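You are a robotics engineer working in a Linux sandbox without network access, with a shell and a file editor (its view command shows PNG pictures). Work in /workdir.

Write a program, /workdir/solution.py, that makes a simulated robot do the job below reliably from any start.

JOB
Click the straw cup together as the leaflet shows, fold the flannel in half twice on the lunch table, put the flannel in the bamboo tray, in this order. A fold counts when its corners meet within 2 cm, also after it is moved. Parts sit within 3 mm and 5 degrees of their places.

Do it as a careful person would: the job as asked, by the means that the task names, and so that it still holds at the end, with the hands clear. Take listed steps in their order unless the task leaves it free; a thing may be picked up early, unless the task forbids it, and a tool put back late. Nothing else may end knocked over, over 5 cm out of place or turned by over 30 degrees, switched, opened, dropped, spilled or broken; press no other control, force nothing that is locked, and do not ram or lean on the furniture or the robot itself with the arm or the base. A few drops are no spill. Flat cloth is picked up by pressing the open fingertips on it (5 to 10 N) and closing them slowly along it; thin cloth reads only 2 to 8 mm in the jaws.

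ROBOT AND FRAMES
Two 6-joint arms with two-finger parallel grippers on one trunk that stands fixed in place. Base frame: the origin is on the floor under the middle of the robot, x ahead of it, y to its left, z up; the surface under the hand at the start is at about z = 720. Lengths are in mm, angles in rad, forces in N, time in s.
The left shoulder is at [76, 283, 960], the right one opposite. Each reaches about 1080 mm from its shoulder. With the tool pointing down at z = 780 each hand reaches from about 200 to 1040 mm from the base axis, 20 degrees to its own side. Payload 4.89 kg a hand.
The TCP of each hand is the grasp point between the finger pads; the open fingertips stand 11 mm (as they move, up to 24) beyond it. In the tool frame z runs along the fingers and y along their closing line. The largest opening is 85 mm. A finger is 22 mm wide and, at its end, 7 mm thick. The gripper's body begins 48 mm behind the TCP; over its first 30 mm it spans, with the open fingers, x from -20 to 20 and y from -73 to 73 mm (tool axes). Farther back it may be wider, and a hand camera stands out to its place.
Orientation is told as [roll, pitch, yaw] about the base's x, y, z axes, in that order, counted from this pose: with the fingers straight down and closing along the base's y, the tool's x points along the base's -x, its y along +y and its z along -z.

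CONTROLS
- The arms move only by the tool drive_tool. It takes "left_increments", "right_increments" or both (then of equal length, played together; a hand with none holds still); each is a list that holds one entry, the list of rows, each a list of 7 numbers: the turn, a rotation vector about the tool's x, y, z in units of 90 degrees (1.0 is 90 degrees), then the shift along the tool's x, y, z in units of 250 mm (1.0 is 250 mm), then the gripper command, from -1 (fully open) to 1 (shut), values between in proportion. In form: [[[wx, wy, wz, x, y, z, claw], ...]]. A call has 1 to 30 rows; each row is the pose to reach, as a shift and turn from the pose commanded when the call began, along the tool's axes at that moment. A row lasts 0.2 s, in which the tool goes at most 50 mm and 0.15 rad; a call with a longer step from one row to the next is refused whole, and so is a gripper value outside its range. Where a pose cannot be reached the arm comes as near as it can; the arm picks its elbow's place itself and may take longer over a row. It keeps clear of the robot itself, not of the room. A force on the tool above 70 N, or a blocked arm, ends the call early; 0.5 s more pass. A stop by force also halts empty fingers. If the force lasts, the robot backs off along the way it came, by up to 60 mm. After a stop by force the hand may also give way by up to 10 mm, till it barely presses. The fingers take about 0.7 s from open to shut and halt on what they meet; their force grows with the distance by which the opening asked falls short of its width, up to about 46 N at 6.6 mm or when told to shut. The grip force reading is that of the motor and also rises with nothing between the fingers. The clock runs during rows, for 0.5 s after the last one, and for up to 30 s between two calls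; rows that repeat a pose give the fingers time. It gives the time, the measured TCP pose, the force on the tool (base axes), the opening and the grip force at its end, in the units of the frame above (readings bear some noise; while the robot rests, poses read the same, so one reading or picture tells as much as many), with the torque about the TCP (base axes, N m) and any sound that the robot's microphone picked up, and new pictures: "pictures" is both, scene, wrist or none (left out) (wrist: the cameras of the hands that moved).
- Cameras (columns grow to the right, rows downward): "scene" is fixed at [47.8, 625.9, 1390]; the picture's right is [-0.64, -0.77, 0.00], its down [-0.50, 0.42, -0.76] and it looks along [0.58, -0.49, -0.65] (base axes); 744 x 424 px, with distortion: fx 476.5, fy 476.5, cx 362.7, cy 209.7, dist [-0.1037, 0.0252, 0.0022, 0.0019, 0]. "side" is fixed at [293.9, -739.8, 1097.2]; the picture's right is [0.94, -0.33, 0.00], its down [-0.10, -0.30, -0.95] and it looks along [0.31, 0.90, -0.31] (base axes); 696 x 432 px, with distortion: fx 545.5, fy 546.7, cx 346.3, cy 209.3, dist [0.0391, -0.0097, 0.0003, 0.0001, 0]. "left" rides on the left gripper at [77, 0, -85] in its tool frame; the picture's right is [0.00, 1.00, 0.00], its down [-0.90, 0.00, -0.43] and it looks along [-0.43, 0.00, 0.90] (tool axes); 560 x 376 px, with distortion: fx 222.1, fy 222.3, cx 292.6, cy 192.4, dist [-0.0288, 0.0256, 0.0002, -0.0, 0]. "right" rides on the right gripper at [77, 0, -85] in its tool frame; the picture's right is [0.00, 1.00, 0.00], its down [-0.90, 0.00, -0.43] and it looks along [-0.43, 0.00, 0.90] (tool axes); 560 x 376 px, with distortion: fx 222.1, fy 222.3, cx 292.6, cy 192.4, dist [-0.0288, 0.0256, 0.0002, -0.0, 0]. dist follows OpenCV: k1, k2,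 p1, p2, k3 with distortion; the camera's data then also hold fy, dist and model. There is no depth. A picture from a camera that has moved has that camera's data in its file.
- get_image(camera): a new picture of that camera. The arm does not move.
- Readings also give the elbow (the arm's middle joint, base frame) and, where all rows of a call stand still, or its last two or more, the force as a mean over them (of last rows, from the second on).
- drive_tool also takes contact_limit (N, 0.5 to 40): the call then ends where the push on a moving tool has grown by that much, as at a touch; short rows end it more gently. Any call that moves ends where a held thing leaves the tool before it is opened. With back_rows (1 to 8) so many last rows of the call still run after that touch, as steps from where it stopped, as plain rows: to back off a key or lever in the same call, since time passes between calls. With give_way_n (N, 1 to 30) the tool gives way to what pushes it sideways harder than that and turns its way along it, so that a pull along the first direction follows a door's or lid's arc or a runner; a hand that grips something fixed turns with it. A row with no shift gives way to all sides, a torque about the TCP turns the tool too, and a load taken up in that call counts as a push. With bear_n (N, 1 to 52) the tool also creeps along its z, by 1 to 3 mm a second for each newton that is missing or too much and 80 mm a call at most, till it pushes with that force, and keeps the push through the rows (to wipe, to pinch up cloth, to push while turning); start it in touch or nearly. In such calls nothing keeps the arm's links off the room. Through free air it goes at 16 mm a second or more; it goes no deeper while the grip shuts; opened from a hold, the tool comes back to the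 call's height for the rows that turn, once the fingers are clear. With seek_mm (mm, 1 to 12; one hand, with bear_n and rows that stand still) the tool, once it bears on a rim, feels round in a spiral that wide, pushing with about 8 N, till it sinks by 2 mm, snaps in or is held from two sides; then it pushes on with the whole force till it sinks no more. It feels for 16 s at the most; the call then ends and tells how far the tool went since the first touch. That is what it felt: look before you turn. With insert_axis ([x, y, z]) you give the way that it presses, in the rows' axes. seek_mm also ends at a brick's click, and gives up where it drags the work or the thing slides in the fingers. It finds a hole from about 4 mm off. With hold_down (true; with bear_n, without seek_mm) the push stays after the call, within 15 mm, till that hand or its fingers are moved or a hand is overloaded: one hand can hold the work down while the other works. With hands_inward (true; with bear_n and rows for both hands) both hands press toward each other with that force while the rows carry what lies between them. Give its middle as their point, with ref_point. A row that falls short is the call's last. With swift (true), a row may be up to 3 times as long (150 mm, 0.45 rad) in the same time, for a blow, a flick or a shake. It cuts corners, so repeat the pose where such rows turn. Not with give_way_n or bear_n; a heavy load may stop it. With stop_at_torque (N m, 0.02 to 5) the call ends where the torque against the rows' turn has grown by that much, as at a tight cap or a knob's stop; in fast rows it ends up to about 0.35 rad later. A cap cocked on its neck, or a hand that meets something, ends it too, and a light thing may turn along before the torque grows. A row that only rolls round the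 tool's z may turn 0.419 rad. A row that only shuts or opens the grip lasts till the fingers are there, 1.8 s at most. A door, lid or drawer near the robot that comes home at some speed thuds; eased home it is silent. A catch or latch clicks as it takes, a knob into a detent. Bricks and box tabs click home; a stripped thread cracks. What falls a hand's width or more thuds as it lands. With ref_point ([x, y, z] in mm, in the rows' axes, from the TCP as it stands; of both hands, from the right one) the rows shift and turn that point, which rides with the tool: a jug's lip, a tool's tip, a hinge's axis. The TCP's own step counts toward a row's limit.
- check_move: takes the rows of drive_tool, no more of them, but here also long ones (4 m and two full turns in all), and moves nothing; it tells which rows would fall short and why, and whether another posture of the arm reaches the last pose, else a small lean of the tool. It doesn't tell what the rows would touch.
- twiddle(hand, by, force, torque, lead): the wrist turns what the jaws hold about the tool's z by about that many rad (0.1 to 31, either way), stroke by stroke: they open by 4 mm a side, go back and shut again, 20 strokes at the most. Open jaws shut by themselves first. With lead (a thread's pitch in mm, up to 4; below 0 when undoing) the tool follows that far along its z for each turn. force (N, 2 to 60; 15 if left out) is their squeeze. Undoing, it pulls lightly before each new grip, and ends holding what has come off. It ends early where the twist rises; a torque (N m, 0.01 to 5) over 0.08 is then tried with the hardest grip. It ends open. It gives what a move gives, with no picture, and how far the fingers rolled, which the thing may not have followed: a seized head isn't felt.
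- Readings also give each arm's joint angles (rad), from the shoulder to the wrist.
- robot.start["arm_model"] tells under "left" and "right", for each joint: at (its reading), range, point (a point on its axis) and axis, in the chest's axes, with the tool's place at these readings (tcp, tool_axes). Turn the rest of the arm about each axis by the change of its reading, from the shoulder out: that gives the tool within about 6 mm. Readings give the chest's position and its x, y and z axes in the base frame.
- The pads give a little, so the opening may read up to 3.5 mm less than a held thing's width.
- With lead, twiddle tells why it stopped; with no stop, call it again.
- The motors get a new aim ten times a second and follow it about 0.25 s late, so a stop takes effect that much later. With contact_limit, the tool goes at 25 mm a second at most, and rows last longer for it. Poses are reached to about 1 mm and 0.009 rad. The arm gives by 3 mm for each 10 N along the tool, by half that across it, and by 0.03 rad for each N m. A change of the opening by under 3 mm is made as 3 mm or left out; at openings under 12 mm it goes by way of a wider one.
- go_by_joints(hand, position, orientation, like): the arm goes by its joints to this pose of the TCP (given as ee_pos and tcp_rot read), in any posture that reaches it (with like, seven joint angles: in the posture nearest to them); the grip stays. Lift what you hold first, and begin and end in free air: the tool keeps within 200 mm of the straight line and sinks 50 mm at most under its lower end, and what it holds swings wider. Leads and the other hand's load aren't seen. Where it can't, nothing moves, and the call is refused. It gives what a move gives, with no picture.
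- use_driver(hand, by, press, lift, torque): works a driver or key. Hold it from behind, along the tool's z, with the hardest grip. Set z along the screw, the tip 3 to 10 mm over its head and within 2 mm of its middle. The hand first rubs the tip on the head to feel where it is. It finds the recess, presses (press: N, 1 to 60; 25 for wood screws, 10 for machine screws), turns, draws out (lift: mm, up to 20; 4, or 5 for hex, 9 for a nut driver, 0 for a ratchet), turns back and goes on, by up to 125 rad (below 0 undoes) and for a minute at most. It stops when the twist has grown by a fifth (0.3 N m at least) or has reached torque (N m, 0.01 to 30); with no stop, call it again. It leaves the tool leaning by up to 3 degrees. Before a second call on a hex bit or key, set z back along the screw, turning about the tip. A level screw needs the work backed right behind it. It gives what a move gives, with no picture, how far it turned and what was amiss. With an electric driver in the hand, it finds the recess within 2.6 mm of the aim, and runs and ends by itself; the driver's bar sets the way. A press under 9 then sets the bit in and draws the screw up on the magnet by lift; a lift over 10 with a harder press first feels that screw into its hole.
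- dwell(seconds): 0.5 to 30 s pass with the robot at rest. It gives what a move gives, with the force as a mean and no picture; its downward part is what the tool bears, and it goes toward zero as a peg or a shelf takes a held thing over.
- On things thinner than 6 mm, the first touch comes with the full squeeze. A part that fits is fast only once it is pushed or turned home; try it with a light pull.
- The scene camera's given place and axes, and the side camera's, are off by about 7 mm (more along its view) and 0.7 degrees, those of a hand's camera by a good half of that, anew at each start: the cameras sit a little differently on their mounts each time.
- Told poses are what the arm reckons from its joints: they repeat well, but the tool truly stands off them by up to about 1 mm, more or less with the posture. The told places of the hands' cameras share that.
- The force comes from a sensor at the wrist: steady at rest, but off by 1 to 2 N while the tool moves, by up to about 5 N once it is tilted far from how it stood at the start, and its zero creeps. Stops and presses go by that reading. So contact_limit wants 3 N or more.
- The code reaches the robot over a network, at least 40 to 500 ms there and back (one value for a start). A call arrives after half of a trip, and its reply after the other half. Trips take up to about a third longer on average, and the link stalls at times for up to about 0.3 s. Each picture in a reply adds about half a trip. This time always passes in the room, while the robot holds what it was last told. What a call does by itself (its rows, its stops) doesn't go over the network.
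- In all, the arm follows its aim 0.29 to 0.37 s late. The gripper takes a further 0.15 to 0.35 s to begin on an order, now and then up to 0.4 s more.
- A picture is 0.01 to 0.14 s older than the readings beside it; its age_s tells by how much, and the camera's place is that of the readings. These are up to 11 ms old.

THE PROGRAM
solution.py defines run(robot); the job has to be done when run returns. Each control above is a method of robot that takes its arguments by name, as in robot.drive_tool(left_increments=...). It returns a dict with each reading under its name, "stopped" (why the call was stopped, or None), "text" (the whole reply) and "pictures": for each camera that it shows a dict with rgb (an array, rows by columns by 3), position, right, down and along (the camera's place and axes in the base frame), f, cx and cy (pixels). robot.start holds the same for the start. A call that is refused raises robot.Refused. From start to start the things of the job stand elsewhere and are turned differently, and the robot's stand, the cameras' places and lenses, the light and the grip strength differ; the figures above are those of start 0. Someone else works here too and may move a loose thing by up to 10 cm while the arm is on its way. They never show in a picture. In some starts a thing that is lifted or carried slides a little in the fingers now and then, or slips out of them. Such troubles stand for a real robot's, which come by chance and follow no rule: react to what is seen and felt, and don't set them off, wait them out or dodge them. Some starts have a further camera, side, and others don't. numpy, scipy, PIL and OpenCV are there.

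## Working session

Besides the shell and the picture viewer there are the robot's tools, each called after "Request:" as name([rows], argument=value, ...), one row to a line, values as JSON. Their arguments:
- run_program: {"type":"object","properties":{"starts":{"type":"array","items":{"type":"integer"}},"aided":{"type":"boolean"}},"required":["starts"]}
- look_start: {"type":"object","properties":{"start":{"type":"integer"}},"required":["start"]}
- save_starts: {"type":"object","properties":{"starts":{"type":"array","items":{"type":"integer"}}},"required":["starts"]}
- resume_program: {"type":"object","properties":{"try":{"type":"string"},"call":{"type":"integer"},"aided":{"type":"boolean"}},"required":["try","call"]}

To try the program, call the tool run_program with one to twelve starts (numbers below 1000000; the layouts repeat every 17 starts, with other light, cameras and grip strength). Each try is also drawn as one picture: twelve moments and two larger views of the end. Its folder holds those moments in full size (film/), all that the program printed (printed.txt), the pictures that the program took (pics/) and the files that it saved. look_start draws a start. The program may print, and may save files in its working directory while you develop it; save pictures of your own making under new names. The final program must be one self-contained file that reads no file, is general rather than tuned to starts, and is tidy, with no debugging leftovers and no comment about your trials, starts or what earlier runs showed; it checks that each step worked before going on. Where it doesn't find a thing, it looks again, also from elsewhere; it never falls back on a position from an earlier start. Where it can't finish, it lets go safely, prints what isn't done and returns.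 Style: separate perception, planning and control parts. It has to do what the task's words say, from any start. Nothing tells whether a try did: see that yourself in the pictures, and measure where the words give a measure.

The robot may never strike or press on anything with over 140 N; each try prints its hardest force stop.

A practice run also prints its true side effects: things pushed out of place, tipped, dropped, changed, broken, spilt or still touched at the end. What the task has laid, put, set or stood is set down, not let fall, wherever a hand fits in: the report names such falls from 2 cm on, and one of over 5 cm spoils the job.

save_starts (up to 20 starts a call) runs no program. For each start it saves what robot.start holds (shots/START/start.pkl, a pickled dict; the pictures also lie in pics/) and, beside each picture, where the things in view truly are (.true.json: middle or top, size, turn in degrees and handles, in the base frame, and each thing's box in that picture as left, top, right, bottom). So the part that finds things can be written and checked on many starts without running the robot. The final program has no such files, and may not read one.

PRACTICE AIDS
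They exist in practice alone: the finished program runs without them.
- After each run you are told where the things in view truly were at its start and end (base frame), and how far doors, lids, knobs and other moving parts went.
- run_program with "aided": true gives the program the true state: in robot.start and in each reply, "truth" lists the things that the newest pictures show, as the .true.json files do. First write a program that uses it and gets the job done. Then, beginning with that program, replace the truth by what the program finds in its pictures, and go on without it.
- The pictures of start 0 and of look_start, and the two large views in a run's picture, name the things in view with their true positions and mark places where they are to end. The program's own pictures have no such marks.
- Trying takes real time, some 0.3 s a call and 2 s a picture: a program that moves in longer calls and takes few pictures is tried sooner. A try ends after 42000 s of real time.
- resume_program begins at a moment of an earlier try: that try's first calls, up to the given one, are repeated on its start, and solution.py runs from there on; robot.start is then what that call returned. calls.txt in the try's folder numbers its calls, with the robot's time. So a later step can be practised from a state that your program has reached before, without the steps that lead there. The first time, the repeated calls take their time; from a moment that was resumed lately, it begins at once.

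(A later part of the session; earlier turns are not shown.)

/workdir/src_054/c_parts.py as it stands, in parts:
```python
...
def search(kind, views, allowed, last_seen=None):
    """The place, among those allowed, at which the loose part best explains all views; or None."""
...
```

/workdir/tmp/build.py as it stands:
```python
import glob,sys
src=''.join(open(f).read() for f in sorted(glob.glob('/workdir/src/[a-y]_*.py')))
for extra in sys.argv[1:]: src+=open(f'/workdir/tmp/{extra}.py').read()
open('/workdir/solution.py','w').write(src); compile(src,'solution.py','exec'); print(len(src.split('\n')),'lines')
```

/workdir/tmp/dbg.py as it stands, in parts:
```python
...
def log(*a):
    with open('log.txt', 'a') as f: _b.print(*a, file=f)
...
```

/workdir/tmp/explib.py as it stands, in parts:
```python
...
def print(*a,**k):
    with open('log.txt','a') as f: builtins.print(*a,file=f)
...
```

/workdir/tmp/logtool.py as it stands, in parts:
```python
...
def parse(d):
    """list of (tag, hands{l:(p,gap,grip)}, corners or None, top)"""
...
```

Request:
run_program(starts=[423,424,426,428,429,430,431,433,434,435,437,449], aided=true)

```text
start 423: the program ran to its end; ended at 331 s after 98 calls; force stops 0; side effects: none; picture: runs/054_start423/film.png
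truly, at the start (base frame, mm): two-handled cup holder middle [709.0, -54.0, 756.0], turned 176.0 degrees; white cup liner middle [690.0, -167.0, 773.0], turned -90.0 degrees; purple name band middle [687.0, -263.0, 735.0], turned -90.0 degrees; blue straw middle [695.0, -340.0, 790.0], turned -90.0 degrees; yellow cup lid middle [600.0, -170.0, 742.0], turned -90.0 degrees; pink mouthpiece middle [595.0, -255.0, 743.0], turned -90.0 degrees; green straw cover middle [600.0, -325.0, 762.0], turned -90.0 degrees; flannel middle [645.0, 195.0, 739.0], its own corners [[550.0, 207.0, 723.0], [632.0, 133.0, 723.0], [819.0, 223.0, 723.0], [607.0, 297.0, 740.0]], 36% lying open; lunch table top [800.0, 100.0, 720.0], turned 180.0 degrees; cloth tray top [599.0, 415.0, 725.0], turned -111.0 degrees; cup parts board middle [645.0, -245.0, 742.0], turned -90.0 degrees; bamboo tray middle [599.0, 415.0, 729.0], turned -111.0 degrees
truly, at the end (base frame, mm): two-handled cup holder middle [499.0, -419.0, 756.0], turned 90.0 degrees; white cup liner middle [690.0, -167.0, 773.0], turned -90.0 degrees; purple name band middle [687.0, -263.0, 735.0], turned -90.0 degrees; blue straw middle [695.0, -340.0, 790.0], turned -90.0 degrees; yellow cup lid middle [600.0, -170.0, 742.0], turned -90.0 degrees; pink mouthpiece middle [595.0, -255.0, 743.0], turned -90.0 degrees; green straw cover middle [600.0, -325.0, 762.0], turned -90.0 degrees; flannel middle [605.0, 406.0, 741.0], its own corners [[561.0, 495.0, 728.0], [565.0, 490.0, 747.0], [566.0, 481.0, 740.0], [558.0, 493.0, 735.0]], 27% lying open; lunch table top [800.0, 100.0, 720.0], turned 180.0 degrees; cloth tray top [599.0, 415.0, 725.0], turned -111.0 degrees; bamboo tray middle [599.0, 415.0, 729.0], turned -111.0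 degrees; cup parts board middle [645.0, -245.0, 742.0], turned -90.0 degrees; straw cup leaflet middle [974.0, 219.0, 853.0], turned -77.0 degrees

start 424: the program ran to its end; ended at 339 s after 98 calls; force stops 0; side effects: none; picture: runs/054_start424/film.png
truly, at the start (base frame, mm): two-handled cup holder middle [776.0, -101.0, 756.0], turned -129.0 degrees; white cup liner middle [755.0, -272.0, 773.0], turned -96.0 degrees; purple name band middle [742.0, -367.0, 735.0], turned -96.0 degrees; blue straw middle [742.0, -445.0, 790.0], turned -96.0 degrees; yellow cup lid middle [665.0, -265.0, 742.0], turned -96.0 degrees; pink mouthpiece middle [651.0, -349.0, 743.0], turned -96.0 degrees; green straw cover middle [649.0, -419.0, 762.0], turned -96.0 degrees; flannel middle [695.0, 95.0, 738.0], its own corners [[599.0, 107.0, 723.0], [682.0, 33.0, 723.0], [871.0, 126.0, 723.0], [661.0, 201.0, 725.0]], 38% lying open; lunch table top [850.0, 0.0, 720.0], turned 180.0 degrees; cloth tray top [654.0, 338.0, 725.0], turned -57.0 degrees; bamboo tray middle [654.0, 338.0, 729.0], turned -57.0 degrees; cup parts board middle [702.0, -345.0, 742.0], turned -96.0 degrees
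truly, at the end (base frame, mm): two-handled cup holder middle [546.0, -529.0, 756.0], turned -90.0 degrees; white cup liner middle [755.0, -272.0, 773.0], turned -96.0 degrees; purple name band middle [742.0, -367.0, 735.0], turned -96.0 degrees; blue straw middle [742.0, -445.0, 790.0], turned -96.0 degrees; yellow cup lid middle [665.0, -265.0, 742.0], turned -96.0 degrees; pink mouthpiece middle [651.0, -349.0, 743.0], turned -96.0 degrees; green straw cover middle [649.0, -419.0, 762.0], turned -96.0 degrees; flannel middle [652.0, 328.0, 738.0], its own corners [[669.0, 417.0, 728.0], [671.0, 427.0, 750.0], [677.0, 429.0, 735.0], [663.0, 421.0, 733.0]], 27% lying open; lunch table top [850.0, 0.0, 720.0], turned 180.0 degrees; cloth tray top [654.0, 338.0, 725.0], turned -57.0 degrees; bamboo tray middle [654.0, 338.0, 729.0], turned -57.0 degrees; cup parts board middle [702.0, -345.0, 742.0], turned -96.0 degrees

start 426: the program ran to its end; ended at 356 s after 97 calls; force stops 0; side effects: none; picture: runs/054_start426/film.png
truly, at the start (base frame, mm): two-handled cup holder middle [673.0, -20.0, 756.0], turned 111.0 degrees; white cup liner middle [690.0, -167.0, 773.0], turned -90.0 degrees; purple name band middle [687.0, -263.0, 735.0], turned -90.0 degrees; blue straw middle [695.0, -340.0, 790.0], turned -90.0 degrees; yellow cup lid middle [600.0, -170.0, 742.0], turned -90.0 degrees; pink mouthpiece middle [595.0, -255.0, 743.0], turned -90.0 degrees; green straw cover middle [600.0, -325.0, 762.0], turned -90.0 degrees; flannel middle [645.0, 195.0, 738.0], its own corners [[549.0, 207.0, 723.0], [632.0, 133.0, 723.0], [821.0, 226.0, 723.0], [611.0, 301.0, 725.0]], 38% lying open; lunch table top [800.0, 100.0, 720.0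], turned 180.0 degrees; cloth tray top [665.0, 436.0, 725.0], turned -86.0 degrees; bamboo tray middle [665.0, 436.0, 729.0], turned -86.0 degrees; cup parts board middle [645.0, -245.0, 742.0], turned -90.0 degrees
truly, at the end (base frame, mm): two-handled cup holder middle [496.0, -421.0, 756.0], turned 90.0 degrees; white cup liner middle [690.0, -167.0, 773.0], turned -90.0 degrees; purple name band middle [687.0, -263.0, 735.0], turned -90.0 degrees; blue straw middle [695.0, -340.0, 790.0], turned -90.0 degrees; yellow cup lid middle [600.0, -170.0, 742.0], turned -90.0 degrees; pink mouthpiece middle [595.0, -255.0, 743.0], turned -90.0 degrees; green straw cover middle [600.0, -325.0, 762.0], turned -90.0 degrees; flannel middle [665.0, 432.0, 739.0], its own corners [[733.0, 501.0, 728.0], [722.0, 508.0, 750.0], [722.0, 507.0, 740.0], [729.0, 509.0, 735.0]], 26% lying open; lunch table top [800.0, 100.0, 720.0], turned 180.0 degrees; cloth tray top [665.0, 436.0, 725.0], turned -86.0 degrees; bamboo tray middle [665.0, 436.0, 729.0], turned -86.0 degrees; cup parts board middle [645.0, -245.0, 742.0], turned -90.0 degrees

start 428: the program ran to its end; ended at 346 s after 99 calls; force stops 0; side effects: none; picture: runs/054_start428/film.png
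truly, at the start (base frame, mm): two-handled cup holder middle [764.0, -62.0, 756.0], turned -139.0 degrees; white cup liner middle [761.0, -222.0, 773.0], turned -95.0 degrees; purple name band middle [750.0, -317.0, 735.0], turned -95.0 degrees; blue straw middle [752.0, -395.0, 790.0], turned -95.0 degrees; yellow cup lid middle [671.0, -218.0, 742.0], turned -95.0 degrees; pink mouthpiece middle [659.0, -302.0, 743.0], turned -95.0 degrees; green straw cover middle [658.0, -372.0, 762.0], turned -95.0 degrees; flannel middle [695.0, 145.0, 738.0], its own corners [[599.0, 157.0, 723.0], [682.0, 83.0, 723.0], [871.0, 176.0, 723.0], [661.0, 251.0, 725.0]], 38% lying open; lunch table top [850.0, 50.0, 720.0], turned 180.0 degrees; cloth tray top [612.0, 354.0, 725.0], turned -65.0 degrees; cup parts board middle [710.0, -296.0, 742.0], turned -95.0 degrees; bamboo tray middle [612.0, 354.0, 729.0], turned -65.0 degrees
truly, at the end (base frame, mm): two-handled cup holder middle [547.0, -478.0, 756.0], turned -90.0 degrees; white cup liner middle [761.0, -222.0, 773.0], turned -95.0 degrees; purple name band middle [750.0, -317.0, 735.0], turned -95.0 degrees; blue straw middle [752.0, -395.0, 790.0], turned -95.0 degrees; yellow cup lid middle [671.0, -218.0, 742.0], turned -95.0 degrees; pink mouthpiece middle [659.0, -302.0, 743.0], turned -95.0 degrees; green straw cover middle [658.0, -372.0, 762.0], turned -95.0 degrees; flannel middle [604.0, 351.0, 741.0], its own corners [[639.0, 443.0, 728.0], [634.0, 445.0, 743.0], [637.0, 434.0, 741.0], [632.0, 442.0, 734.0]], 26% lying open; lunch table top [850.0, 50.0, 720.0], turned 180.0 degrees; cloth tray top [612.0, 354.0, 725.0], turned -65.0 degrees; bamboo tray middle [612.0, 354.0, 729.0], turned -65.0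 degrees; cup parts board middle [710.0, -296.0, 742.0], turned -95.0 degrees

start 429: the program ran to its end; ended at 344 s after 98 calls; force stops 0; side effects: none; picture: runs/054_start429/film.png
truly, at the start (base frame, mm): two-handled cup holder middle [733.0, -114.0, 756.0], turned 162.0 degrees; white cup liner middle [740.0, -267.0, 773.0], turned -90.0 degrees; purple name band middle [737.0, -363.0, 735.0], turned -90.0 degrees; blue straw middle [745.0, -440.0, 790.0], turned -90.0 degrees; yellow cup lid middle [650.0, -270.0, 742.0], turned -90.0 degrees; pink mouthpiece middle [586.0, -273.0, 728.0], turned -20.0 degrees; green straw cover middle [650.0, -425.0, 762.0], turned -90.0 degrees; flannel middle [695.0, 95.0, 738.0], its own corners [[599.0, 107.0, 723.0], [682.0, 33.0, 723.0], [871.0, 126.0, 723.0], [661.0, 201.0, 725.0]], 38% lying open; lunch table top [850.0, 0.0, 720.0], turned 180.0 degrees; cloth tray top [611.0, 342.0, 725.0], turned -60.0 degrees; cup parts board middle [695.0, -345.0, 742.0], turned -90.0 degrees; bamboo tray middle [611.0, 342.0, 729.0], turned -60.0 degrees
truly, at the end (base frame, mm): two-handled cup holder middle [549.0, -521.0, 756.0], turned 91.0 degrees; white cup liner middle [740.0, -267.0, 773.0], turned -90.0 degrees; purple name band middle [737.0, -363.0, 735.0], turned -90.0 degrees; blue straw middle [745.0, -440.0, 790.0], turned -90.0 degrees; yellow cup lid middle [650.0, -270.0, 742.0], turned -90.0 degrees; pink mouthpiece middle [586.0, -273.0, 728.0], turned -20.0 degrees; green straw cover middle [650.0, -425.0, 762.0], turned -90.0 degrees; flannel middle [611.0, 337.0, 740.0], its own corners [[638.0, 431.0, 728.0], [633.0, 429.0, 750.0], [623.0, 424.0, 740.0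], [635.0, 430.0, 736.0]], 26% lying open; lunch table top [850.0, 0.0, 720.0], turned 180.0 degrees; cloth tray top [611.0, 342.0, 725.0], turned -60.0 degrees; bamboo tray middle [611.0, 342.0, 729.0], turned -60.0 degrees; cup parts board middle [695.0, -345.0, 742.0], turned -90.0 degrees

start 430: the program ran to its end; ended at 374 s after 108 calls; force stops 0; side effects: none; picture: runs/054_start430/film.png
truly, at the start (base frame, mm): two-handled cup holder middle [703.0, -32.0, 756.0], turned 85.0 degrees; white cup liner middle [746.0, -168.0, 773.0], turned -94.0 degrees; purple name band middle [736.0, -263.0, 735.0], turned -94.0 degrees; blue straw middle [739.0, -341.0, 790.0], turned -94.0 degrees; yellow cup lid middle [656.0, -165.0, 742.0], turned -94.0 degrees; pink mouthpiece middle [645.0, -249.0, 743.0], turned -94.0 degrees; green straw cover middle [645.0, -319.0, 762.0], turned -94.0 degrees; flannel middle [696.0, 194.0, 739.0], its own corners [[600.0, 207.0, 723.0], [682.0, 133.0, 723.0], [871.0, 224.0, 723.0], [663.0, 288.0, 757.0]], 36% lying open; lunch table top [850.0, 100.0, 720.0], turned 180.0 degrees; cloth tray top [705.0, 381.0, 725.0], turned -86.0 degrees; cup parts board middle [696.0, -243.0, 742.0], turned -94.0 degrees; bamboo tray middle [705.0, 381.0, 729.0], turned -86.0 degrees
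truly, at the end (base frame, mm): two-handled cup holder middle [547.0, -421.0, 756.0], turned 90.0 degrees; white cup liner middle [746.0, -168.0, 773.0], turned -94.0 degrees; purple name band middle [736.0, -263.0, 735.0], turned -94.0 degrees; blue straw middle [739.0, -341.0, 790.0], turned -94.0 degrees; yellow cup lid middle [656.0, -165.0, 742.0], turned -94.0 degrees; pink mouthpiece middle [645.0, -249.0, 743.0], turned -94.0 degrees; green straw cover middle [645.0, -319.0, 762.0], turned -94.0 degrees; flannel middle [693.0, 376.0, 739.0], its own corners [[755.0, 447.0, 728.0], [754.0, 449.0, 747.0], [759.0, 450.0, 741.0], [756.0, 451.0, 735.0]], 27% lying open; lunch table top [850.0, 100.0, 720.0], turned 180.0 degrees; cloth tray top [705.0, 381.0, 725.0], turned -86.0 degrees; bamboo tray middle [705.0, 381.0, 729.0], turned -86.0 degrees; cup parts board middle [696.0, -243.0, 742.0], turned -94.0 degrees; straw cup leaflet middle [1005.0, 68.0, 853.0], turned -102.0 degrees

start 431: the program ran to its end; ended at 341 s after 99 calls; force stops 0; side effects: none; picture: runs/054_start431/film.png
truly, at the start (base frame, mm): two-handled cup holder middle [713.0, -18.0, 756.0], turned 83.0 degrees; white cup liner middle [745.0, -168.0, 773.0], turned -84.0 degrees; purple name band middle [751.0, -263.0, 735.0], turned -84.0 degrees; blue straw middle [767.0, -339.0, 790.0], turned -84.0 degrees; yellow cup lid middle [656.0, -179.0, 742.0], turned -84.0 degrees; pink mouthpiece middle [577.0, -191.0, 728.0], turned -60.0 degrees; green straw cover middle [671.0, -334.0, 762.0], turned -84.0 degrees; flannel middle [695.0, 195.0, 738.0], its own corners [[599.0, 207.0, 723.0], [682.0, 133.0, 723.0], [871.0, 226.0, 723.0], [665.0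, 300.0, 724.0]], 37% lying open; lunch table top [850.0, 100.0, 720.0], turned 180.0 degrees; cloth tray top [651.0, 406.0, 725.0], turned -83.0 degrees; bamboo tray middle [651.0, 406.0, 729.0], turned -83.0 degrees; cup parts board middle [708.0, -250.0, 742.0], turned -84.0 degrees
truly, at the end (base frame, mm): two-handled cup holder middle [546.0, -433.0, 756.0], turned 90.0 degrees; white cup liner middle [745.0, -168.0, 773.0], turned -84.0 degrees; purple name band middle [751.0, -263.0, 735.0], turned -84.0 degrees; blue straw middle [767.0, -339.0, 790.0], turned -84.0 degrees; yellow cup lid middle [656.0, -179.0, 742.0], turned -84.0 degrees; pink mouthpiece middle [577.0, -191.0, 728.0], turned -60.0 degrees; green straw cover middle [671.0, -334.0, 762.0], turned -84.0 degrees; flannel middle [656.0, 408.0, 739.0], its own corners [[707.0, 485.0, 728.0], [709.0, 491.0, 750.0], [713.0, 489.0, 736.0], [698.0, 488.0, 734.0]], 27% lying open; lunch table top [850.0, 100.0, 720.0], turned 180.0 degrees; cloth tray top [651.0, 406.0, 725.0], turned -83.0 degrees; bamboo tray middle [651.0, 406.0, 729.0], turned -83.0 degrees; cup parts board middle [708.0, -250.0, 742.0], turned -84.0 degrees; straw cup leaflet middle [1029.0, 120.0, 853.0], turned -104.0 degrees

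start 433: the program ran to its end; ended at 336 s after 103 calls; force stops 0; side effects: none; picture: runs/054_start433/film.png
truly, at the start (base frame, mm): two-handled cup holder middle [749.0, 29.0, 756.0], turned -30.0 degrees; white cup liner middle [738.0, -119.0, 773.0], turned -91.0 degrees; purple name band middle [734.0, -215.0, 735.0], turned -91.0 degrees; blue straw middle [742.0, -292.0, 790.0], turned -91.0 degrees; yellow cup lid middle [648.0, -121.0, 742.0], turned -91.0 degrees; pink mouthpiece middle [642.0, -206.0, 743.0], turned -91.0 degrees; green straw cover middle [647.0, -276.0, 762.0], turned -91.0 degrees; flannel middle [696.0, 244.0, 739.0], its own corners [[599.0, 256.0, 723.0], [682.0, 183.0, 723.0], [871.0, 275.0, 723.0], [661.0, 351.0, 725.0]], 38% lying open; lunch table top [850.0, 150.0, 720.0], turned 180.0 degrees; cloth tray top [711.0, 452.0, 725.0], turned -101.0 degrees; bamboo tray middle [711.0, 452.0, 729.0], turned -101.0 degrees; cup parts board middle [693.0, -196.0, 742.0], turned -91.0 degrees
truly, at the end (base frame, mm): two-handled cup holder middle [546.0, -374.0, 756.0], turned -90.0 degrees; white cup liner middle [738.0, -119.0, 773.0], turned -91.0 degrees; purple name band middle [734.0, -215.0, 735.0], turned -91.0 degrees; blue straw middle [742.0, -292.0, 790.0], turned -91.0 degrees; yellow cup lid middle [648.0, -121.0, 742.0], turned -91.0 degrees; pink mouthpiece middle [642.0, -206.0, 743.0], turned -91.0 degrees; green straw cover middle [647.0, -276.0, 762.0], turned -91.0 degrees; flannel middle [705.0, 450.0, 740.0], its own corners [[782.0, 507.0, 728.0], [777.0, 508.0, 755.0], [785.0, 508.0, 741.0], [783.0, 511.0, 734.0]], 26% lying open; lunch table top [850.0, 150.0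, 720.0], turned 180.0 degrees; cloth tray top [711.0, 452.0, 725.0], turned -101.0 degrees; bamboo tray middle [711.0, 452.0, 729.0], turned -101.0 degrees; cup parts board middle [693.0, -196.0, 742.0], turned -91.0 degrees; straw cup leaflet middle [1020.0, 261.0, 853.0], turned -108.0 degrees

start 434: the program ran to its end; ended at 381 s after 98 calls; force stops 0; side effects: none; picture: runs/054_start434/film.png
truly, at the start (base frame, mm): two-handled cup holder middle [707.0, -201.0, 756.0], turned -3.0 degrees; white cup liner middle [687.0, -318.0, 773.0], turned -92.0 degrees; purple name band middle [681.0, -414.0, 735.0], turned -92.0 degrees; blue straw middle [686.0, -491.0, 790.0], turned -92.0 degrees; yellow cup lid middle [597.0, -318.0, 742.0], turned -92.0 degrees; pink mouthpiece middle [589.0, -403.0, 743.0], turned -92.0 degrees; green straw cover middle [592.0, -473.0, 762.0], turned -92.0 degrees; flannel middle [645.0, 45.0, 738.0], its own corners [[549.0, 57.0, 723.0], [632.0, -17.0, 723.0], [821.0, 76.0, 723.0], [611.0, 151.0, 725.0]], 38% lying open; lunch table top [800.0, -50.0, 720.0], turned 180.0 degrees; cloth tray top [546.0, 285.0, 725.0], turned -93.0 degrees; cup parts board middle [639.0, -394.0, 742.0], turned -92.0 degrees; bamboo tray middle [546.0, 285.0, 729.0], turned -93.0 degrees
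truly, at the end (base frame, mm): two-handled cup holder middle [497.0, -572.0, 756.0], turned -90.0 degrees; white cup liner middle [687.0, -318.0, 773.0], turned -92.0 degrees; purple name band middle [681.0, -414.0, 735.0], turned -92.0 degrees; blue straw middle [686.0, -491.0, 790.0], turned -92.0 degrees; yellow cup lid middle [597.0, -318.0, 742.0], turned -92.0 degrees; pink mouthpiece middle [589.0, -403.0, 743.0], turned -92.0 degrees; green straw cover middle [592.0, -473.0, 762.0], turned -92.0 degrees; flannel middle [532.0, 281.0, 740.0], its own corners [[597.0, 348.0, 728.0], [595.0, 358.0, 749.0], [595.0, 357.0, 741.0], [589.0, 354.0, 733.0]], 26% lying open; lunch table top [800.0, -50.0, 720.0], turned 180.0 degrees; cloth tray top [546.0, 285.0, 725.0], turned -93.0 degrees; bamboo tray middle [546.0, 285.0, 729.0], turned -93.0 degrees; cup parts board middle [639.0, -394.0, 742.0], turned -92.0 degrees

start 435: the program ran to its end; ended at 360 s after 104 calls; force stops 0; side effects: none; picture: runs/054_start435/film.png
truly, at the start (base frame, mm): two-handled cup holder middle [752.0, -77.0, 756.0], turned -5.0 degrees; white cup liner middle [800.0, -220.0, 769.0], turned 107.0 degrees; purple name band middle [737.0, -313.0, 735.0], turned -90.0 degrees; blue straw middle [745.0, -390.0, 790.0], turned -90.0 degrees; yellow cup lid middle [650.0, -220.0, 742.0], turned -90.0 degrees; pink mouthpiece middle [645.0, -305.0, 743.0], turned -90.0 degrees; green straw cover middle [650.0, -375.0, 762.0], turned -90.0 degrees; flannel middle [695.0, 145.0, 739.0], its own corners [[599.0, 156.0, 723.0], [682.0, 83.0, 723.0], [870.0, 173.0, 723.0], [658.0, 243.0, 744.0]], 37% lying open; lunch table top [850.0, 50.0, 720.0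], turned 180.0 degrees; cloth tray top [637.0, 355.0, 725.0], turned -103.0 degrees; cup parts board middle [695.0, -295.0, 742.0], turned -90.0 degrees; bamboo tray middle [637.0, 355.0, 729.0], turned -103.0 degrees
truly, at the end (base frame, mm): two-handled cup holder middle [546.0, -471.0, 756.0], turned -90.0 degrees; white cup liner middle [800.0, -220.0, 769.0], turned 107.0 degrees; purple name band middle [737.0, -313.0, 735.0], turned -90.0 degrees; blue straw middle [745.0, -390.0, 790.0], turned -90.0 degrees; yellow cup lid middle [650.0, -220.0, 742.0], turned -90.0 degrees; pink mouthpiece middle [645.0, -305.0, 743.0], turned -90.0 degrees; green straw cover middle [650.0, -375.0, 762.0], turned -90.0 degrees; flannel middle [634.0, 356.0, 737.0], its own corners [[575.0, 432.0, 728.0], [577.0, 433.0, 746.0], [587.0, 442.0, 740.0], [577.0, 438.0, 741.0]], 27% lying open; lunch table top [850.0, 50.0, 720.0], turned 180.0 degrees; cloth tray top [637.0, 355.0, 725.0], turned -103.0 degrees; bamboo tray middle [637.0, 355.0, 729.0], turned -103.0 degrees; cup parts board middle [695.0, -295.0, 742.0], turned -90.0 degrees; straw cup leaflet middle [1033.0, 112.0, 853.0], turned -80.0 degrees

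start 437: the program ran to its end; ended at 365 s after 99 calls; force stops 0; side effects: none; picture: runs/054_start437/film.png
truly, at the start (base frame, mm): two-handled cup holder middle [682.0, 9.0, 756.0], turned -168.0 degrees; white cup liner middle [690.0, -117.0, 773.0], turned -90.0 degrees; purple name band middle [687.0, -213.0, 735.0], turned -90.0 degrees; blue straw middle [695.0, -290.0, 790.0], turned -90.0 degrees; yellow cup lid middle [600.0, -120.0, 742.0], turned -90.0 degrees; pink mouthpiece middle [595.0, -205.0, 743.0], turned -90.0 degrees; green straw cover middle [600.0, -275.0, 762.0], turned -90.0 degrees; flannel middle [645.0, 245.0, 740.0], its own corners [[550.0, 258.0, 723.0], [632.0, 183.0, 723.0], [820.0, 278.0, 723.0], [613.0, 352.0, 741.0]], 37% lying open; lunch table top [800.0, 150.0, 720.0], turned 180.0 degrees; cloth tray top [576.0, 444.0, 725.0], turned -111.0 degrees; bamboo tray middle [576.0, 444.0, 729.0], turned -111.0 degrees; cup parts board middle [645.0, -195.0, 742.0], turned -90.0 degrees; straw cup leaflet middle [982.0, 232.0, 853.0], turned -81.0 degrees
truly, at the end (base frame, mm): two-handled cup holder middle [496.0, -370.0, 756.0], turned 90.0 degrees; white cup liner middle [690.0, -117.0, 773.0], turned -90.0 degrees; purple name band middle [687.0, -213.0, 735.0], turned -90.0 degrees; blue straw middle [695.0, -290.0, 790.0], turned -90.0 degrees; yellow cup lid middle [600.0, -120.0, 742.0], turned -90.0 degrees; pink mouthpiece middle [595.0, -205.0, 743.0], turned -90.0 degrees; green straw cover middle [600.0, -275.0, 762.0], turned -90.0 degrees; flannel middle [577.0, 439.0, 739.0], its own corners [[534.0, 526.0, 728.0], [532.0, 530.0, 747.0], [526.0, 510.0, 734.0], [549.0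, 523.0, 738.0]], 27% lying open; lunch table top [800.0, 150.0, 720.0], turned 180.0 degrees; cloth tray top [576.0, 444.0, 725.0], turned -111.0 degrees; bamboo tray middle [576.0, 444.0, 729.0], turned -111.0 degrees; cup parts board middle [645.0, -195.0, 742.0], turned -90.0 degrees; straw cup leaflet middle [982.0, 232.0, 853.0], turned -81.0 degrees

start 449: the program ran to its end; ended at 542 s after 151 calls; force stops 0; side effects: none; picture: runs/054_start449/film.png
truly, at the start (base frame, mm): two-handled cup holder middle [690.0, -163.0, 756.0], turned 174.0 degrees; white cup liner middle [690.0, -317.0, 773.0], turned -90.0 degrees; purple name band middle [731.0, -418.0, 734.0], turned -90.0 degrees; blue straw middle [695.0, -490.0, 790.0], turned -90.0 degrees; yellow cup lid middle [600.0, -320.0, 742.0], turned -90.0 degrees; pink mouthpiece middle [755.0, -325.0, 728.0], turned -67.0 degrees; green straw cover middle [600.0, -475.0, 762.0], turned -90.0 degrees; flannel middle [646.0, 39.0, 741.0], its own corners [[523.0, 43.0, 729.0], [632.0, -13.0, 723.0], [795.0, 11.0, 724.0], [627.0, 156.0, 728.0]], 34% lying open; lunch table top [800.0, -50.0, 720.0], turned -180.0 degrees; cloth tray top [647.0, 211.0, 725.0], turned -78.0 degrees; cup parts board middle [645.0, -395.0, 742.0], turned -90.0 degrees; bamboo tray middle [647.0, 211.0, 729.0], turned -78.0 degrees
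truly, at the end (base frame, mm): two-handled cup holder middle [497.0, -569.0, 756.0], turned 90.0 degrees; white cup liner middle [693.0, -329.0, 773.0], turned -86.0 degrees; purple name band middle [731.0, -418.0, 734.0], turned -90.0 degrees; blue straw middle [695.0, -490.0, 790.0], turned -90.0 degrees; yellow cup lid middle [600.0, -320.0, 742.0], turned -90.0 degrees; pink mouthpiece middle [755.0, -325.0, 728.0], turned -67.0 degrees; green straw cover middle [600.0, -475.0, 762.0], turned -90.0 degrees; flannel middle [641.0, 204.0, 740.0], its own corners [[693.0, 280.0, 728.0], [687.0, 288.0, 747.0], [689.0, 295.0, 736.0], [687.0, 286.0, 732.0]], 26% lying open; lunch table top [800.0, -50.0, 720.0], turned -180.0 degrees; cloth tray top [647.0, 211.0, 725.0], turned -78.0 degrees; bamboo tray middle [647.0, 211.0, 729.0], turned -78.0 degrees; cup parts board middle [645.0, -395.0, 742.0], turned -90.0 degrees; straw cup leaflet middle [975.0, -120.0, 853.0], turned -103.0 degrees
```

```bash
cd /workdir; cp -r src src_054; python3 tmp/pk5.py 054 | grep -v peek | awk 'NR%4!=3'; grep -H "!!\|REACH" runs/054_*/log.txt | cut -c1-220; cat runs/054_*/printed.txt; python3 tmp/fs2.py 054 | grep -v "spread\|put_in" | cut -c1-170
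```

```text
423
  seen g           z   0 y   0 l   B -166  487    3 |   -4   -4    6 |   -9   -2   12 |   -3    4   20 | c  -97    8 max  9
  seen g84.8/0.1   z 205 y  -0 l8  B  119  -58    8 |   -0   -4    7 |  -15   -2   12 |   -6    1   19 | c  -99    0 max  15
424
  seen g           z   0 y   0 l   B -261  452    3 |    2   -2    6 |    8    8    9 |   -1    6   32 | c  -92    6 max  11
  seen g85.2/0.0   z 205 y   0 l8  B   74  -63    8 |    3   -7    5 |   13    6    7 |   10    0   22 | c  -91   -1 max  16
426
  seen g           z   0 y   0 l   B -232  449    3 |    0   -6    6 |   -5   -5   13 |   -8   -1   31 | c  -98   -2 max  9
  seen g85.3/0.0   z 206 y  -0 l8  B   54  -44    8 |    3   -8    7 |   -3  -12   12 |   -2  -13   22 | c  -97   -4 max  13
428
  seen g           z   0 y   0 l   B -298  471    3 |   -3   -5    6 |  -10   -0   12 |   -4    1   30 | c  -98    3 max  10
  seen g85.2/0.1   z 206 y  -0 l8  B   67  -71    8 |   -3   -6    6 |   -9    1   13 |    0   -5   15 | c  -98   -1 max  11
429
  seen g           z   0 y   0 l   B -312  440    3 |   -5   -4    7 |  -12  -12   12 |   -8   -0   29 | c -100    3 max  17
  seen g85.1/0.1   z 205 y  -0 l8  B   78  -61    8 |   -2   -3    8 |  -11  -13   12 |   -3   -4   22 | c  -98   -2 max  17
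430
  seen g           z   0 y   0 l   B -271  485    3 |    3    0    9 |    2    4   14 |   -6    7   30 | c  -94    7 max  11
  seen g85.1/0.0   z 205 y  -0 l8  B   46  -48    8 |    4   -2    7 |    5    1   13 |    1   -2   19 | c  -94   -0 max  5
431
  seen g           z   0 y   0 l   B -201  514    3 |   -3   -4    5 |    6    6    8 |   -3    4   33 | c  -95    7 max  13
  seen g85.1/0.1   z 206 y   0 l8  B   52  -53    8 |   -3   -9    6 |    7    3    8 |    6   -2   22 | c  -92    2 max  15
433
  seen g           z   0 y   0 l   B -227  524    3 |    1    2    6 |   -3    8   16 |   -6    5   28 | c  -98    7 max  8
  seen g85.0/0.0   z 206 y  -0 l8  B   40  -38    8 |    3   -3    6 |    3    1   13 |   -3   -4   27 | c  -96    2 max  8
434
  seen g           z   0 y   0 l   B -301  366    3 |    0   -6    5 |    6   -2   11 |   -1    3   31 | c  -92    4 max  9
  seen g84.7/0.1   z 207 y  -0 l8  B   43  -44    8 |   -1  -10    5 |    5   -7   13 |    6   -8   21 | c  -93   -4 max  10
435
  seen g           z   0 y   0 l   B -271  469    3 |   -1    3   16 |   -3   14   15 |   -7    7   26 | c  -99   11 max  14
  seen g84.7/0.1   z 205 y   0 l8  B  133  -59    8 |    4    5   13 |    2   16   12 |   -0    2   18 | c  -96    7 max  16
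437
  seen g           z   0 y   0 l   B -131  487    3 |  -12   15   16 |  -16   -6   11 |   -1   13   29 | c -101   11 max  23
  seen g85.2/0.0   z 205 y   0 l8  B  121  -62    8 |   -9   12   10 |  -11  -14    6 |    4   -0   19 | c  -97    3 max  26
449
  seen g           z   0 y   0 l   B -338  322    3 |    2   -3    5 |    7   -4   10 |   -2    3   27 | c  -92    1 max  12
  seen g85.2/0.0   z 205 y   0 l8  B   57  -48    8 |    2   -8    4 |   11  -11    8 |    4   -9   19 | c  -92   -8 max  16
054_start423 15 
   fold_o: f5/-0 f5/-0 g2.4 z15,13 g-1,3 s-6,39 t33 [293,143,297,146]r10 
   fold_a: f8/-0 g6.7 MAX 9 [[0,-6],[-5,-8],[-5,0]] z[3,9,15,23] t46 [138,136,138,145]r8 
054_start424 16 
   fold_o: f5/0 f5/-0 g2.4 z18,14 g1,9 s-2,34 t26 [291,145,302,146]r10 
   fold_a: f8/0 g6.8 MAX 11 [[3,0],[0,11],[-5,4]] z[3,9,12,35] t39 [154,150,148,143]r9 
054_start426 1 
   fold_o: f4/-1 f5/0 g2.4 z16,15 g3,6 s-5,37 t37 [290,143,300,146]r7 
   fold_a: f7/-1 g6.8 MAX 9 [[4,-4],[1,-7],[-4,-6]] z[3,9,16,34] t36 [140,154,143,144]r8 
054_start428 3 
   fold_o: f4/-1 f5/-0 g3.6 z15,18 g1,-2 s-7,36 t39 [290,144,301,145]r5 
   fold_a: f7/-1 g6.7 MAX 10 [[2,-6],[-6,-8],[-4,-2]] z[3,9,15,33] t41 [139,155,144,151]r7 
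054_start429 4 
   fold_o: f5/0 f5/-1 g3.6 z19,18 g-4,2 s-7,39 t33 [296,143,301,148]r10 
   fold_a: f8/-0 g6.4 MAX 17 [[-1,-6],[1,-17],[-6,-6]] z[3,10,15,32] t39 [141,140,145,145]r10 
054_start430 5 
   fold_o: SLIDE (1.0 y68 t9 [301,290,299,298]r7) f4/-1 f4/-1 g3.7 z25,12 g-4,8 s-3,31 t30 [298,143,300,144]r8 
   fold_a: f7/-1 g6.9 MAX 11 [[2,2],[-2,4],[-9,1]] z[3,12,17,33] t37 [145,142,153,148]r8 
054_start431 6 
   fold_o: f5/-0 f4/-0 g2.3 z14,14 g0,7 s-6,33 t25 [290,146,303,145]r9 
   fold_a: f7/-1 g6.3 MAX 13 [[1,-5],[0,8],[-5,1]] z[3,8,11,36] t39 [155,143,145,141]r11 
054_start433 8 
   fold_o: SLIDE (1.0 y110 t12 [300,287,301,302]r6) f5/-0 f4/-1 g2.9 z16,19 g-2,5 s2,35 t33 [299,142,300,145]r7 
   fold_a: f8/-0 g6.8 MAX 8 [[-1,2],[-7,3],[-8,-1]] z[3,9,19,31] t34 [145,154,146,147]r9 
054_start434 9 
   fold_o: f4/-0 f4/-0 g3.7 z14,14 g3,9 s-3,33 t29 [290,148,301,144]r11 
   fold_a: f7/-0 g7.5 MAX 9 [[4,-4],[6,3],[-3,1]] z[3,8,14,34] t44 [145,148,147,141]r7 
054_start435 10 
   fold_o: SLIDE (1.0 y12 t9 [301,290,300,299]r6) f4/-1 f6/1 g3.5 z23,15 g-6,3 s-1,32 t29 [299,143,300,146]r8 
   fold_a: f7/-1 g7.7 MAX 14 [[-3,1],[-13,7],[-10,-1]] z[3,19,18,29] t34 [155,154,138,155]r9 
054_start437 12 
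   fold_o: f5/-0 f6/1 g2.8 z24,26 g-22,-3 s2,50 t31 [299,150,300,152]r9 
   fold_a: f7/-0 g6.8 MAX 23 [[-19,1],[-6,-15],[-10,7]] z[3,19,14,32] t37 [142,154,142,151]r9 
054_start449 7 
   fold_o: f4/-1 f5/-0 g3.1 z16,17 g3,10 s0,28 t28 [292,149,302,144]r12 
   fold_a: f7/-1 g7.8 MAX 12 [[4,-1],[8,3],[-4,1]] z[3,8,13,30] t37 [148,141,142,143]r4 
```

```bash
cd /workdir && grep -n ">> fold_once" -B8 -A45 runs/054_start437/log.txt | cut -c1-300; ls runs/054_start437/pics | grep png | tr '\n' ' '
```

```text
123-   181.2 l n10 [597.0, 425.4, 250.0] > [597.4, 425.6, 250.4] y0 l0 F[-0.4, 0.8, -0.9] g84.8/0.0  
124-   184.2 r n10 [675.4, 95.2, 327.4] > [676.4, 95.6, 327.7] y0 l6 F[0.2, 0.0, -0.3] g85.2/0.0 wrist  
125-<< find_flannel . Patch(whole False area 1.029 c [606.0, 116.0] hd 4.3 sides [296.0, 293.0, 300.0, 298.0] rag 9 corners [[448.0, 250.0], [469.0, -45.0], [761.0, -22.0], [745.0, 277.0]] tips [[452.2, 251.2], [472.6, -38.8], [759.4, -13.0], [741.2, 276.8]])
126-   186.4 r n5 [662.0, 107.5, 361.7] > [663.7, 107.0, 362.1] y0 l7 F[-0.2, 0.1, 0.4] g85.2/0.2 wrist  
127-<< find_flannel . Patch(whole True area 1.027 c [606.0, 116.0] hd 4.4 sides [295.0, 292.0, 299.0, 298.0] rag 9 corners [[448.0, 250.0], [470.0, -45.0], [761.0, -22.0], [745.0, 276.0]] tips [[452.2, 251.0], [472.7, -38.2], [758.9, -13.6], [740.8, 276.1]])
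128-<< observe  Patch(whole True area 1.027 c [606.0, 116.0] hd 4.4 sides [295.0, 292.0, 299.0, 298.0] rag 9 corners [[448.0, 250.0], [470.0, -45.0], [761.0, -22.0], [745.0, 276.0]] tips [[452.2, 251.0], [472.7, -38.2], [758.9, -13.6], [740.8, 276.1]])
129-   CLOTH seen [[450.0, 251.0, 3.0], [472.0, -39.0, 4.0], [762.0, -12.0, 3.0], [742.0, 279.0, 3.0]] open 1.0 top 10.0 c [607.0, 116.0] max 417
130-<< lies_neatly  True
131:>> fold_once
132->> keep_to_the_strip
133->> pinch . 11
134-   189.7 l n10 [736.5, 266.9, 57.1] > [736.8, 267.6, 57.4] y-42 l4 F[-0.3, 0.8, -0.7] g46.0/0.1  
135-   189.7 r n10 [752.1, -13.2, 57.1] > [752.6, -13.8, 57.4] y45 l4 F[0.2, -0.6, 0.3] g46.4/0.1  
136->> feel_heights left .
137-   191.1 l n2 [736.5, 266.9, 41.1] > [736.9, 267.3, 41.1] y-42 l4 F[0.5, 0.3, -0.3] g46.0/0.0  
138-   193.4 l n12 [736.5, 266.9, 6.1] > [737.5, 267.5, 27.7] y-42 l4 F[-0.5, 1.2, 0.9] g46.0/0.2 3.5 stopped in row 7 (left hand): the force on the tool changed by as much as w 
139-   195.0 l n3 [740.4, 271.3, 34.3] > [739.8, 272.1, 34.3] y-42 l13 F[-1.1, 0.4, -0.2] g46.0/0.0  
140-   196.7 l n12 [740.4, 271.3, -0.7] > [739.9, 271.9, 27.2] y-42 l13 F[-0.2, 0.7, 0.6] g45.6/0.0 3.5 stopped in row 4 (left hand): the force on the tool changed by as much as w 
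141-<< feel_heights  (4.65, -0.41)
142->> feel_heights right .
143-   198.1 r n2 [752.1, -13.2, 41.1] > [752.6, -13.9, 40.8] y45 l4 F[-0.2, 0.2, 0.0] g46.4/0.0  
144-   200.4 r n12 [752.1, -13.2, 6.1] > [752.7, -13.7, 28.8] y44 l4 F[-0.1, -0.5, 1.5] g46.4/0.0 3.5 stopped in row 7 (right hand): the force on the tool changed by as much as  
145-   202.0 r n3 [756.3, -17.4, 35.4] > [755.9, -17.3, 35.2] y45 l13 F[-0.3, 0.4, 0.4] g46.4/0.0  
146-   203.7 r n12 [756.3, -17.4, 0.4] > [755.8, -17.4, 28.4] y45 l13 F[-1.2, 0.5, 1.4] g46.4/0.1 3.5 stopped in row 5 (right hand): the force on the tool changed by as much as  
147-<< feel_heights  (5.75, 0.79)
148-   223.3 l n30 [725.5, 254.6, 24.1] > [726.0, 254.9, 26.8] y-42 l7 F[1.9, 1.5, 6.4] g4.4/7.8  
149-   223.3 r n30 [740.5, -1.5, 25.2] > [741.4, -2.0, 27.8] y45 l7 F[0.7, -1.4, 5.9] g4.8/4.5  
150-   224.6 l n2 [725.5, 254.6, 24.1] > [726.0, 254.9, 26.8] y-42 l7 F[1.7, 1.5, 6.3] g4.4/7.4  
151-   224.6 r n2 [740.5, -1.5, 25.2] > [741.4, -2.0, 27.8] y45 l7 F[0.9, -1.4, 6.1] g4.8/4.5  
152-   226.6 l n2 [725.5, 254.6, 39.1] > [725.2, 254.2, 39.1] y-42 l7 F[-0.4, 0.6, -1.2] g4.4/8.1  
153-   226.6 r n2 [740.5, -1.5, 40.2] > [740.5, -1.7, 39.4] y45 l7 F[-0.7, -0.3, 0.2] g2.8/35.0  
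154-<< pinch  5.75
155-   231.7 l n20 [476.8, 232.3, 43.9] > [476.9, 232.7, 43.8] y-132 l12 F[-0.7, 0.1, -1.0] g4.4/7.5  
156-   231.7 r n20 [487.8, 7.3, 43.9] > [488.4, 5.5, 44.3] y135 l12 F[0.3, -0.3, 0.7] g2.8/34.9  
157-   237.7 l n23 [438.3, 266.6, 124.7] > [437.7, 266.8, 124.8] y-132 l12 F[-0.6, 1.0, -1.8] g45.6/0.1  
158-   237.7 r n23 [451.3, -29.1, 124.7] > [451.7, -31.0, 125.2] y135 l12 F[-0.5, -0.5, -0.2] g46.8/0.0  
159->> lies_neatly 1
160->> observe right [492.0, 227.4, 0.0] 5 330
161-   243.0 l n22 [597.0, 425.4, 250.0] > [597.6, 425.7, 249.8] y0 l0 F[-0.7, 0.5, -0.3] g85.2/0.0  
162-   248.4 r n22 [545.1, 210.5, 238.5] > [545.3, 210.7, 237.2] y0 l7 F[-0.8, -0.2, -0.1] g85.2/0.1 wrist  
163-<< find_flannel . Patch(whole True area 0.528 c [519.0, 107.0] hd 1.2 sides [299.0, 150.0, 300.0, 152.0] rag 9 corners [[439.0, 254.0], [448.0, -45.0], [598.0, -41.0], [591.0, 259.0]] tips [[441.0, 246.9], [451.1, -42.2], [590.7, -48.3], [586.5, 258.4]])
164-<< observe  Patch(whole True area 0.528 c [519.0, 107.0] hd 1.2 sides [299.0, 150.0, 300.0, 152.0] rag 9 corners [[439.0, 254.0], [448.0, -45.0], [598.0, -41.0], [591.0, 259.0]] tips [[441.0, 246.9], [451.1, -42.2], [590.7, -48.3], [586.5, 258.4]])
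165-   CLOTH seen [[440.0, 248.0, 3.0], [451.0, -43.0, 4.0], [454.0, 7.0, 26.0], [462.0, 250.0, 24.0]] open 0.52 top 31.0 c [521.0, 110.0] max 293
166-<< lies_neatly  True
167->> fold_again
168-   252.7 r n15 [567.0, -334.6, 260.0] > [566.8, -334.1, 259.7] y0 l0 F[-0.1, 0.2, 0.2] g85.2/0.1  
169->> pinch . 11
170-   256.5 l n14 [480.9, -21.2, 55.7] > [480.7, -21.5, 56.8] y1 l0 F[-0.2, 0.4, 0.1] g64.4/0.0  
171->> feel_heights left .
172-   258.0 l n2 [480.9, -21.2, 39.7] > [480.8, -20.8, 40.8] y1 l0 F[0.5, 0.1, -0.2] g64.4/0.1  
173-   260.5 l n12 [480.9, -21.2, 4.7] > [481.0, -21.1, 24.6] y1 l0 F[-1.2, -0.2, 2.8] g64.4/1.2 3.5 stopped in row 8 (left hand): the force on the tool changed by as much as w 
174-   261.9 l n2 [480.9, -24.3, 30.9] > [480.7, -24.4, 30.5] y1 l13 F[-0.5, 0.8, -1.2] g64.4/0.1  
175-   263.5 l n12 [480.9, -24.3, -4.1] > [480.8, -24.6, 25.6] y1 l13 F[0.2, 1.5, -1.1] g64.4/0.1 3.5 stopped in row 4 (left hand): the force on the tool changed by as much as w 
176-<< feel_heights  (6.91, -0.42)
000_left.png 000_right.png 000_scene.png 000_side.png 002_right.png 003_right.png 008_right.png 010_right.png 011_right.png 013_right.png 015_right.png 016_right.png 020_right.png 029_right.png 030_right.png 032_right.png 035_left.png 042_left.png 043_left.png 074_right.png 075_right.png 095_right.png 111_right.png 116_right.png 118_left.png 129_left.png 131_left.png 
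```

```bash
cd /workdir && cat > tmp/grips.py <<'E'
import sys,glob,re,collections
H=collections.defaultdict(list)
for b in sys.argv[1:]:
  for d in sorted(glob.glob(f'/workdir/runs/{b}_start*')):
    L=open(d+'/log.txt').read().split('\n'); st=None
    for i,l in enumerate(L):
        m=re.match(r'>> (lay_out|fold_once|fold_again|put_in_tray)',l)
        if m: st=m[1]
        if l.startswith('<< pinch'):
            for k in ((1,2) if st=='fold_once' else (1,)):
                g,f=map(float,re.search(r' g([\d.]+)/([\d.]+)',L[i-k]).groups()); H[st].append((f,g,d[-12:],L[i-k].split()[1]))
for k,v in H.items(): print(k,len(v),sorted(v)[:12])
E
python3 tmp/grips.py 040 043 044 052 053 054
```

```text
Traceback (most recent call last):
  File "/workdir/tmp/grips.py", line 11, in <module>
    g,f=map(float,re.search(r' g([\d.]+)/([\d.]+)',L[i-k]).groups()); H[st].append((f,g,d[-12:],L[i-k].split()[1]))
                  ^^^^^^^^^^^^^^^^^^^^^^^^^^^^^^^^^^^^^^^^^^^^^^^
AttributeError: 'NoneType' object has no attribute 'groups'
```

```bash
cd /workdir && sed -i "s/L=open(d+'\/log.txt').read().split('\\\\n'); st=None/L=[l for l in open(d+'\/log.txt').read().split('\\\\n') if 'CLOTH' not in l]; st=None/" tmp/grips.py && python3 tmp/grips.py 040 043 044 052 053 054
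```

```text
lay_out 154 [(2.7, 5.5, '053_start418', 'r'), (3.9, 6.1, '043_start379', 'r'), (4.0, 5.5, '053_start413', 'r'), (4.6, 5.1, '053_start419', 'r'), (4.7, 5.7, '052_start409', 'r'), (4.8, 5.3, '043_start387', 'r'), (4.9, 6.4, '044_start398', 'r'), (5.0, 5.2, '053_start417', 'r'), (5.1, 7.3, '044_start395', 'l'), (5.2, 5.6, '052_start404', 'r'), (5.5, 5.3, '044_start400', 'r'), (5.7, 5.6, '040_start340', 'r')]
fold_once 144 [(3.5, 4.0, '040_start342', 'r'), (3.6, 3.9, '052_start409', 'r'), (3.8, 3.9, '040_start348', 'l'), (4.2, 4.0, '040_start351', 'l'), (4.2, 4.0, '054_start424', 'l'), (4.2, 4.1, '040_start340', 'l'), (4.3, 4.1, '052_start404', 'l'), (4.6, 3.6, '044_start399', 'l'), (4.6, 6.0, '053_start432', 'r'), (4.7, 4.0, '053_start414', 'l'), (4.9, 3.6, '052_start404', 'r'), (5.0, 3.5, '053_start422', 'r')]
fold_again 72 [(8.5, 7.2, '052_start415', 'l'), (12.3, 7.9, '043_start389', 'l'), (14.0, 7.6, '043_start386', 'l'), (14.5, 7.7, '043_start378', 'l'), (15.2, 7.2, '044_start401', 'l'), (15.3, 7.5, '054_start434', 'l'), (15.4, 7.7, '054_start435', 'l'), (15.8, 7.7, '052_start406', 'l'), (17.2, 7.8, '054_start449', 'l'), (17.8, 7.5, '044_start394', 'l'), (22.0, 7.0, '053_start417', 'l'), (22.1, 7.8, '052_start407', 'l')]
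put_in_tray 40 [(24.9, 12.1, '040_start342', 'l'), (25.1, 12.0, '043_start376', 'l'), (25.5, 13.2, '044_start395', 'l'), (26.3, 12.7, '043_start387', 'l'), (27.4, 12.8, '040_start351', 'l'), (27.9, 12.0, '043_start380', 'l'), (29.4, 11.9, '044_start390', 'l'), (29.5, 10.8, '043_start386', 'l'), (30.0, 11.9, '040_start349', 'l'), (30.2, 10.4, '044_start398', 'l'), (31.8, 12.0, '044_start392', 'l'), (32.7, 11.2, '040_start345', 'l')]
```

```bash
cd /workdir && python3 tmp/build.py && wc -l solution.py && python3 -c "import ast;ast.parse(open('solution.py').read())" && grep -n "truth\|open(\|log(" solution.py | head
```

```text
2099 lines
2098 solution.py
659:            tone, valid, places = seen_from_above(view, np.log(view.rgb.mean(2) + .05), near, size, step, angle)
```

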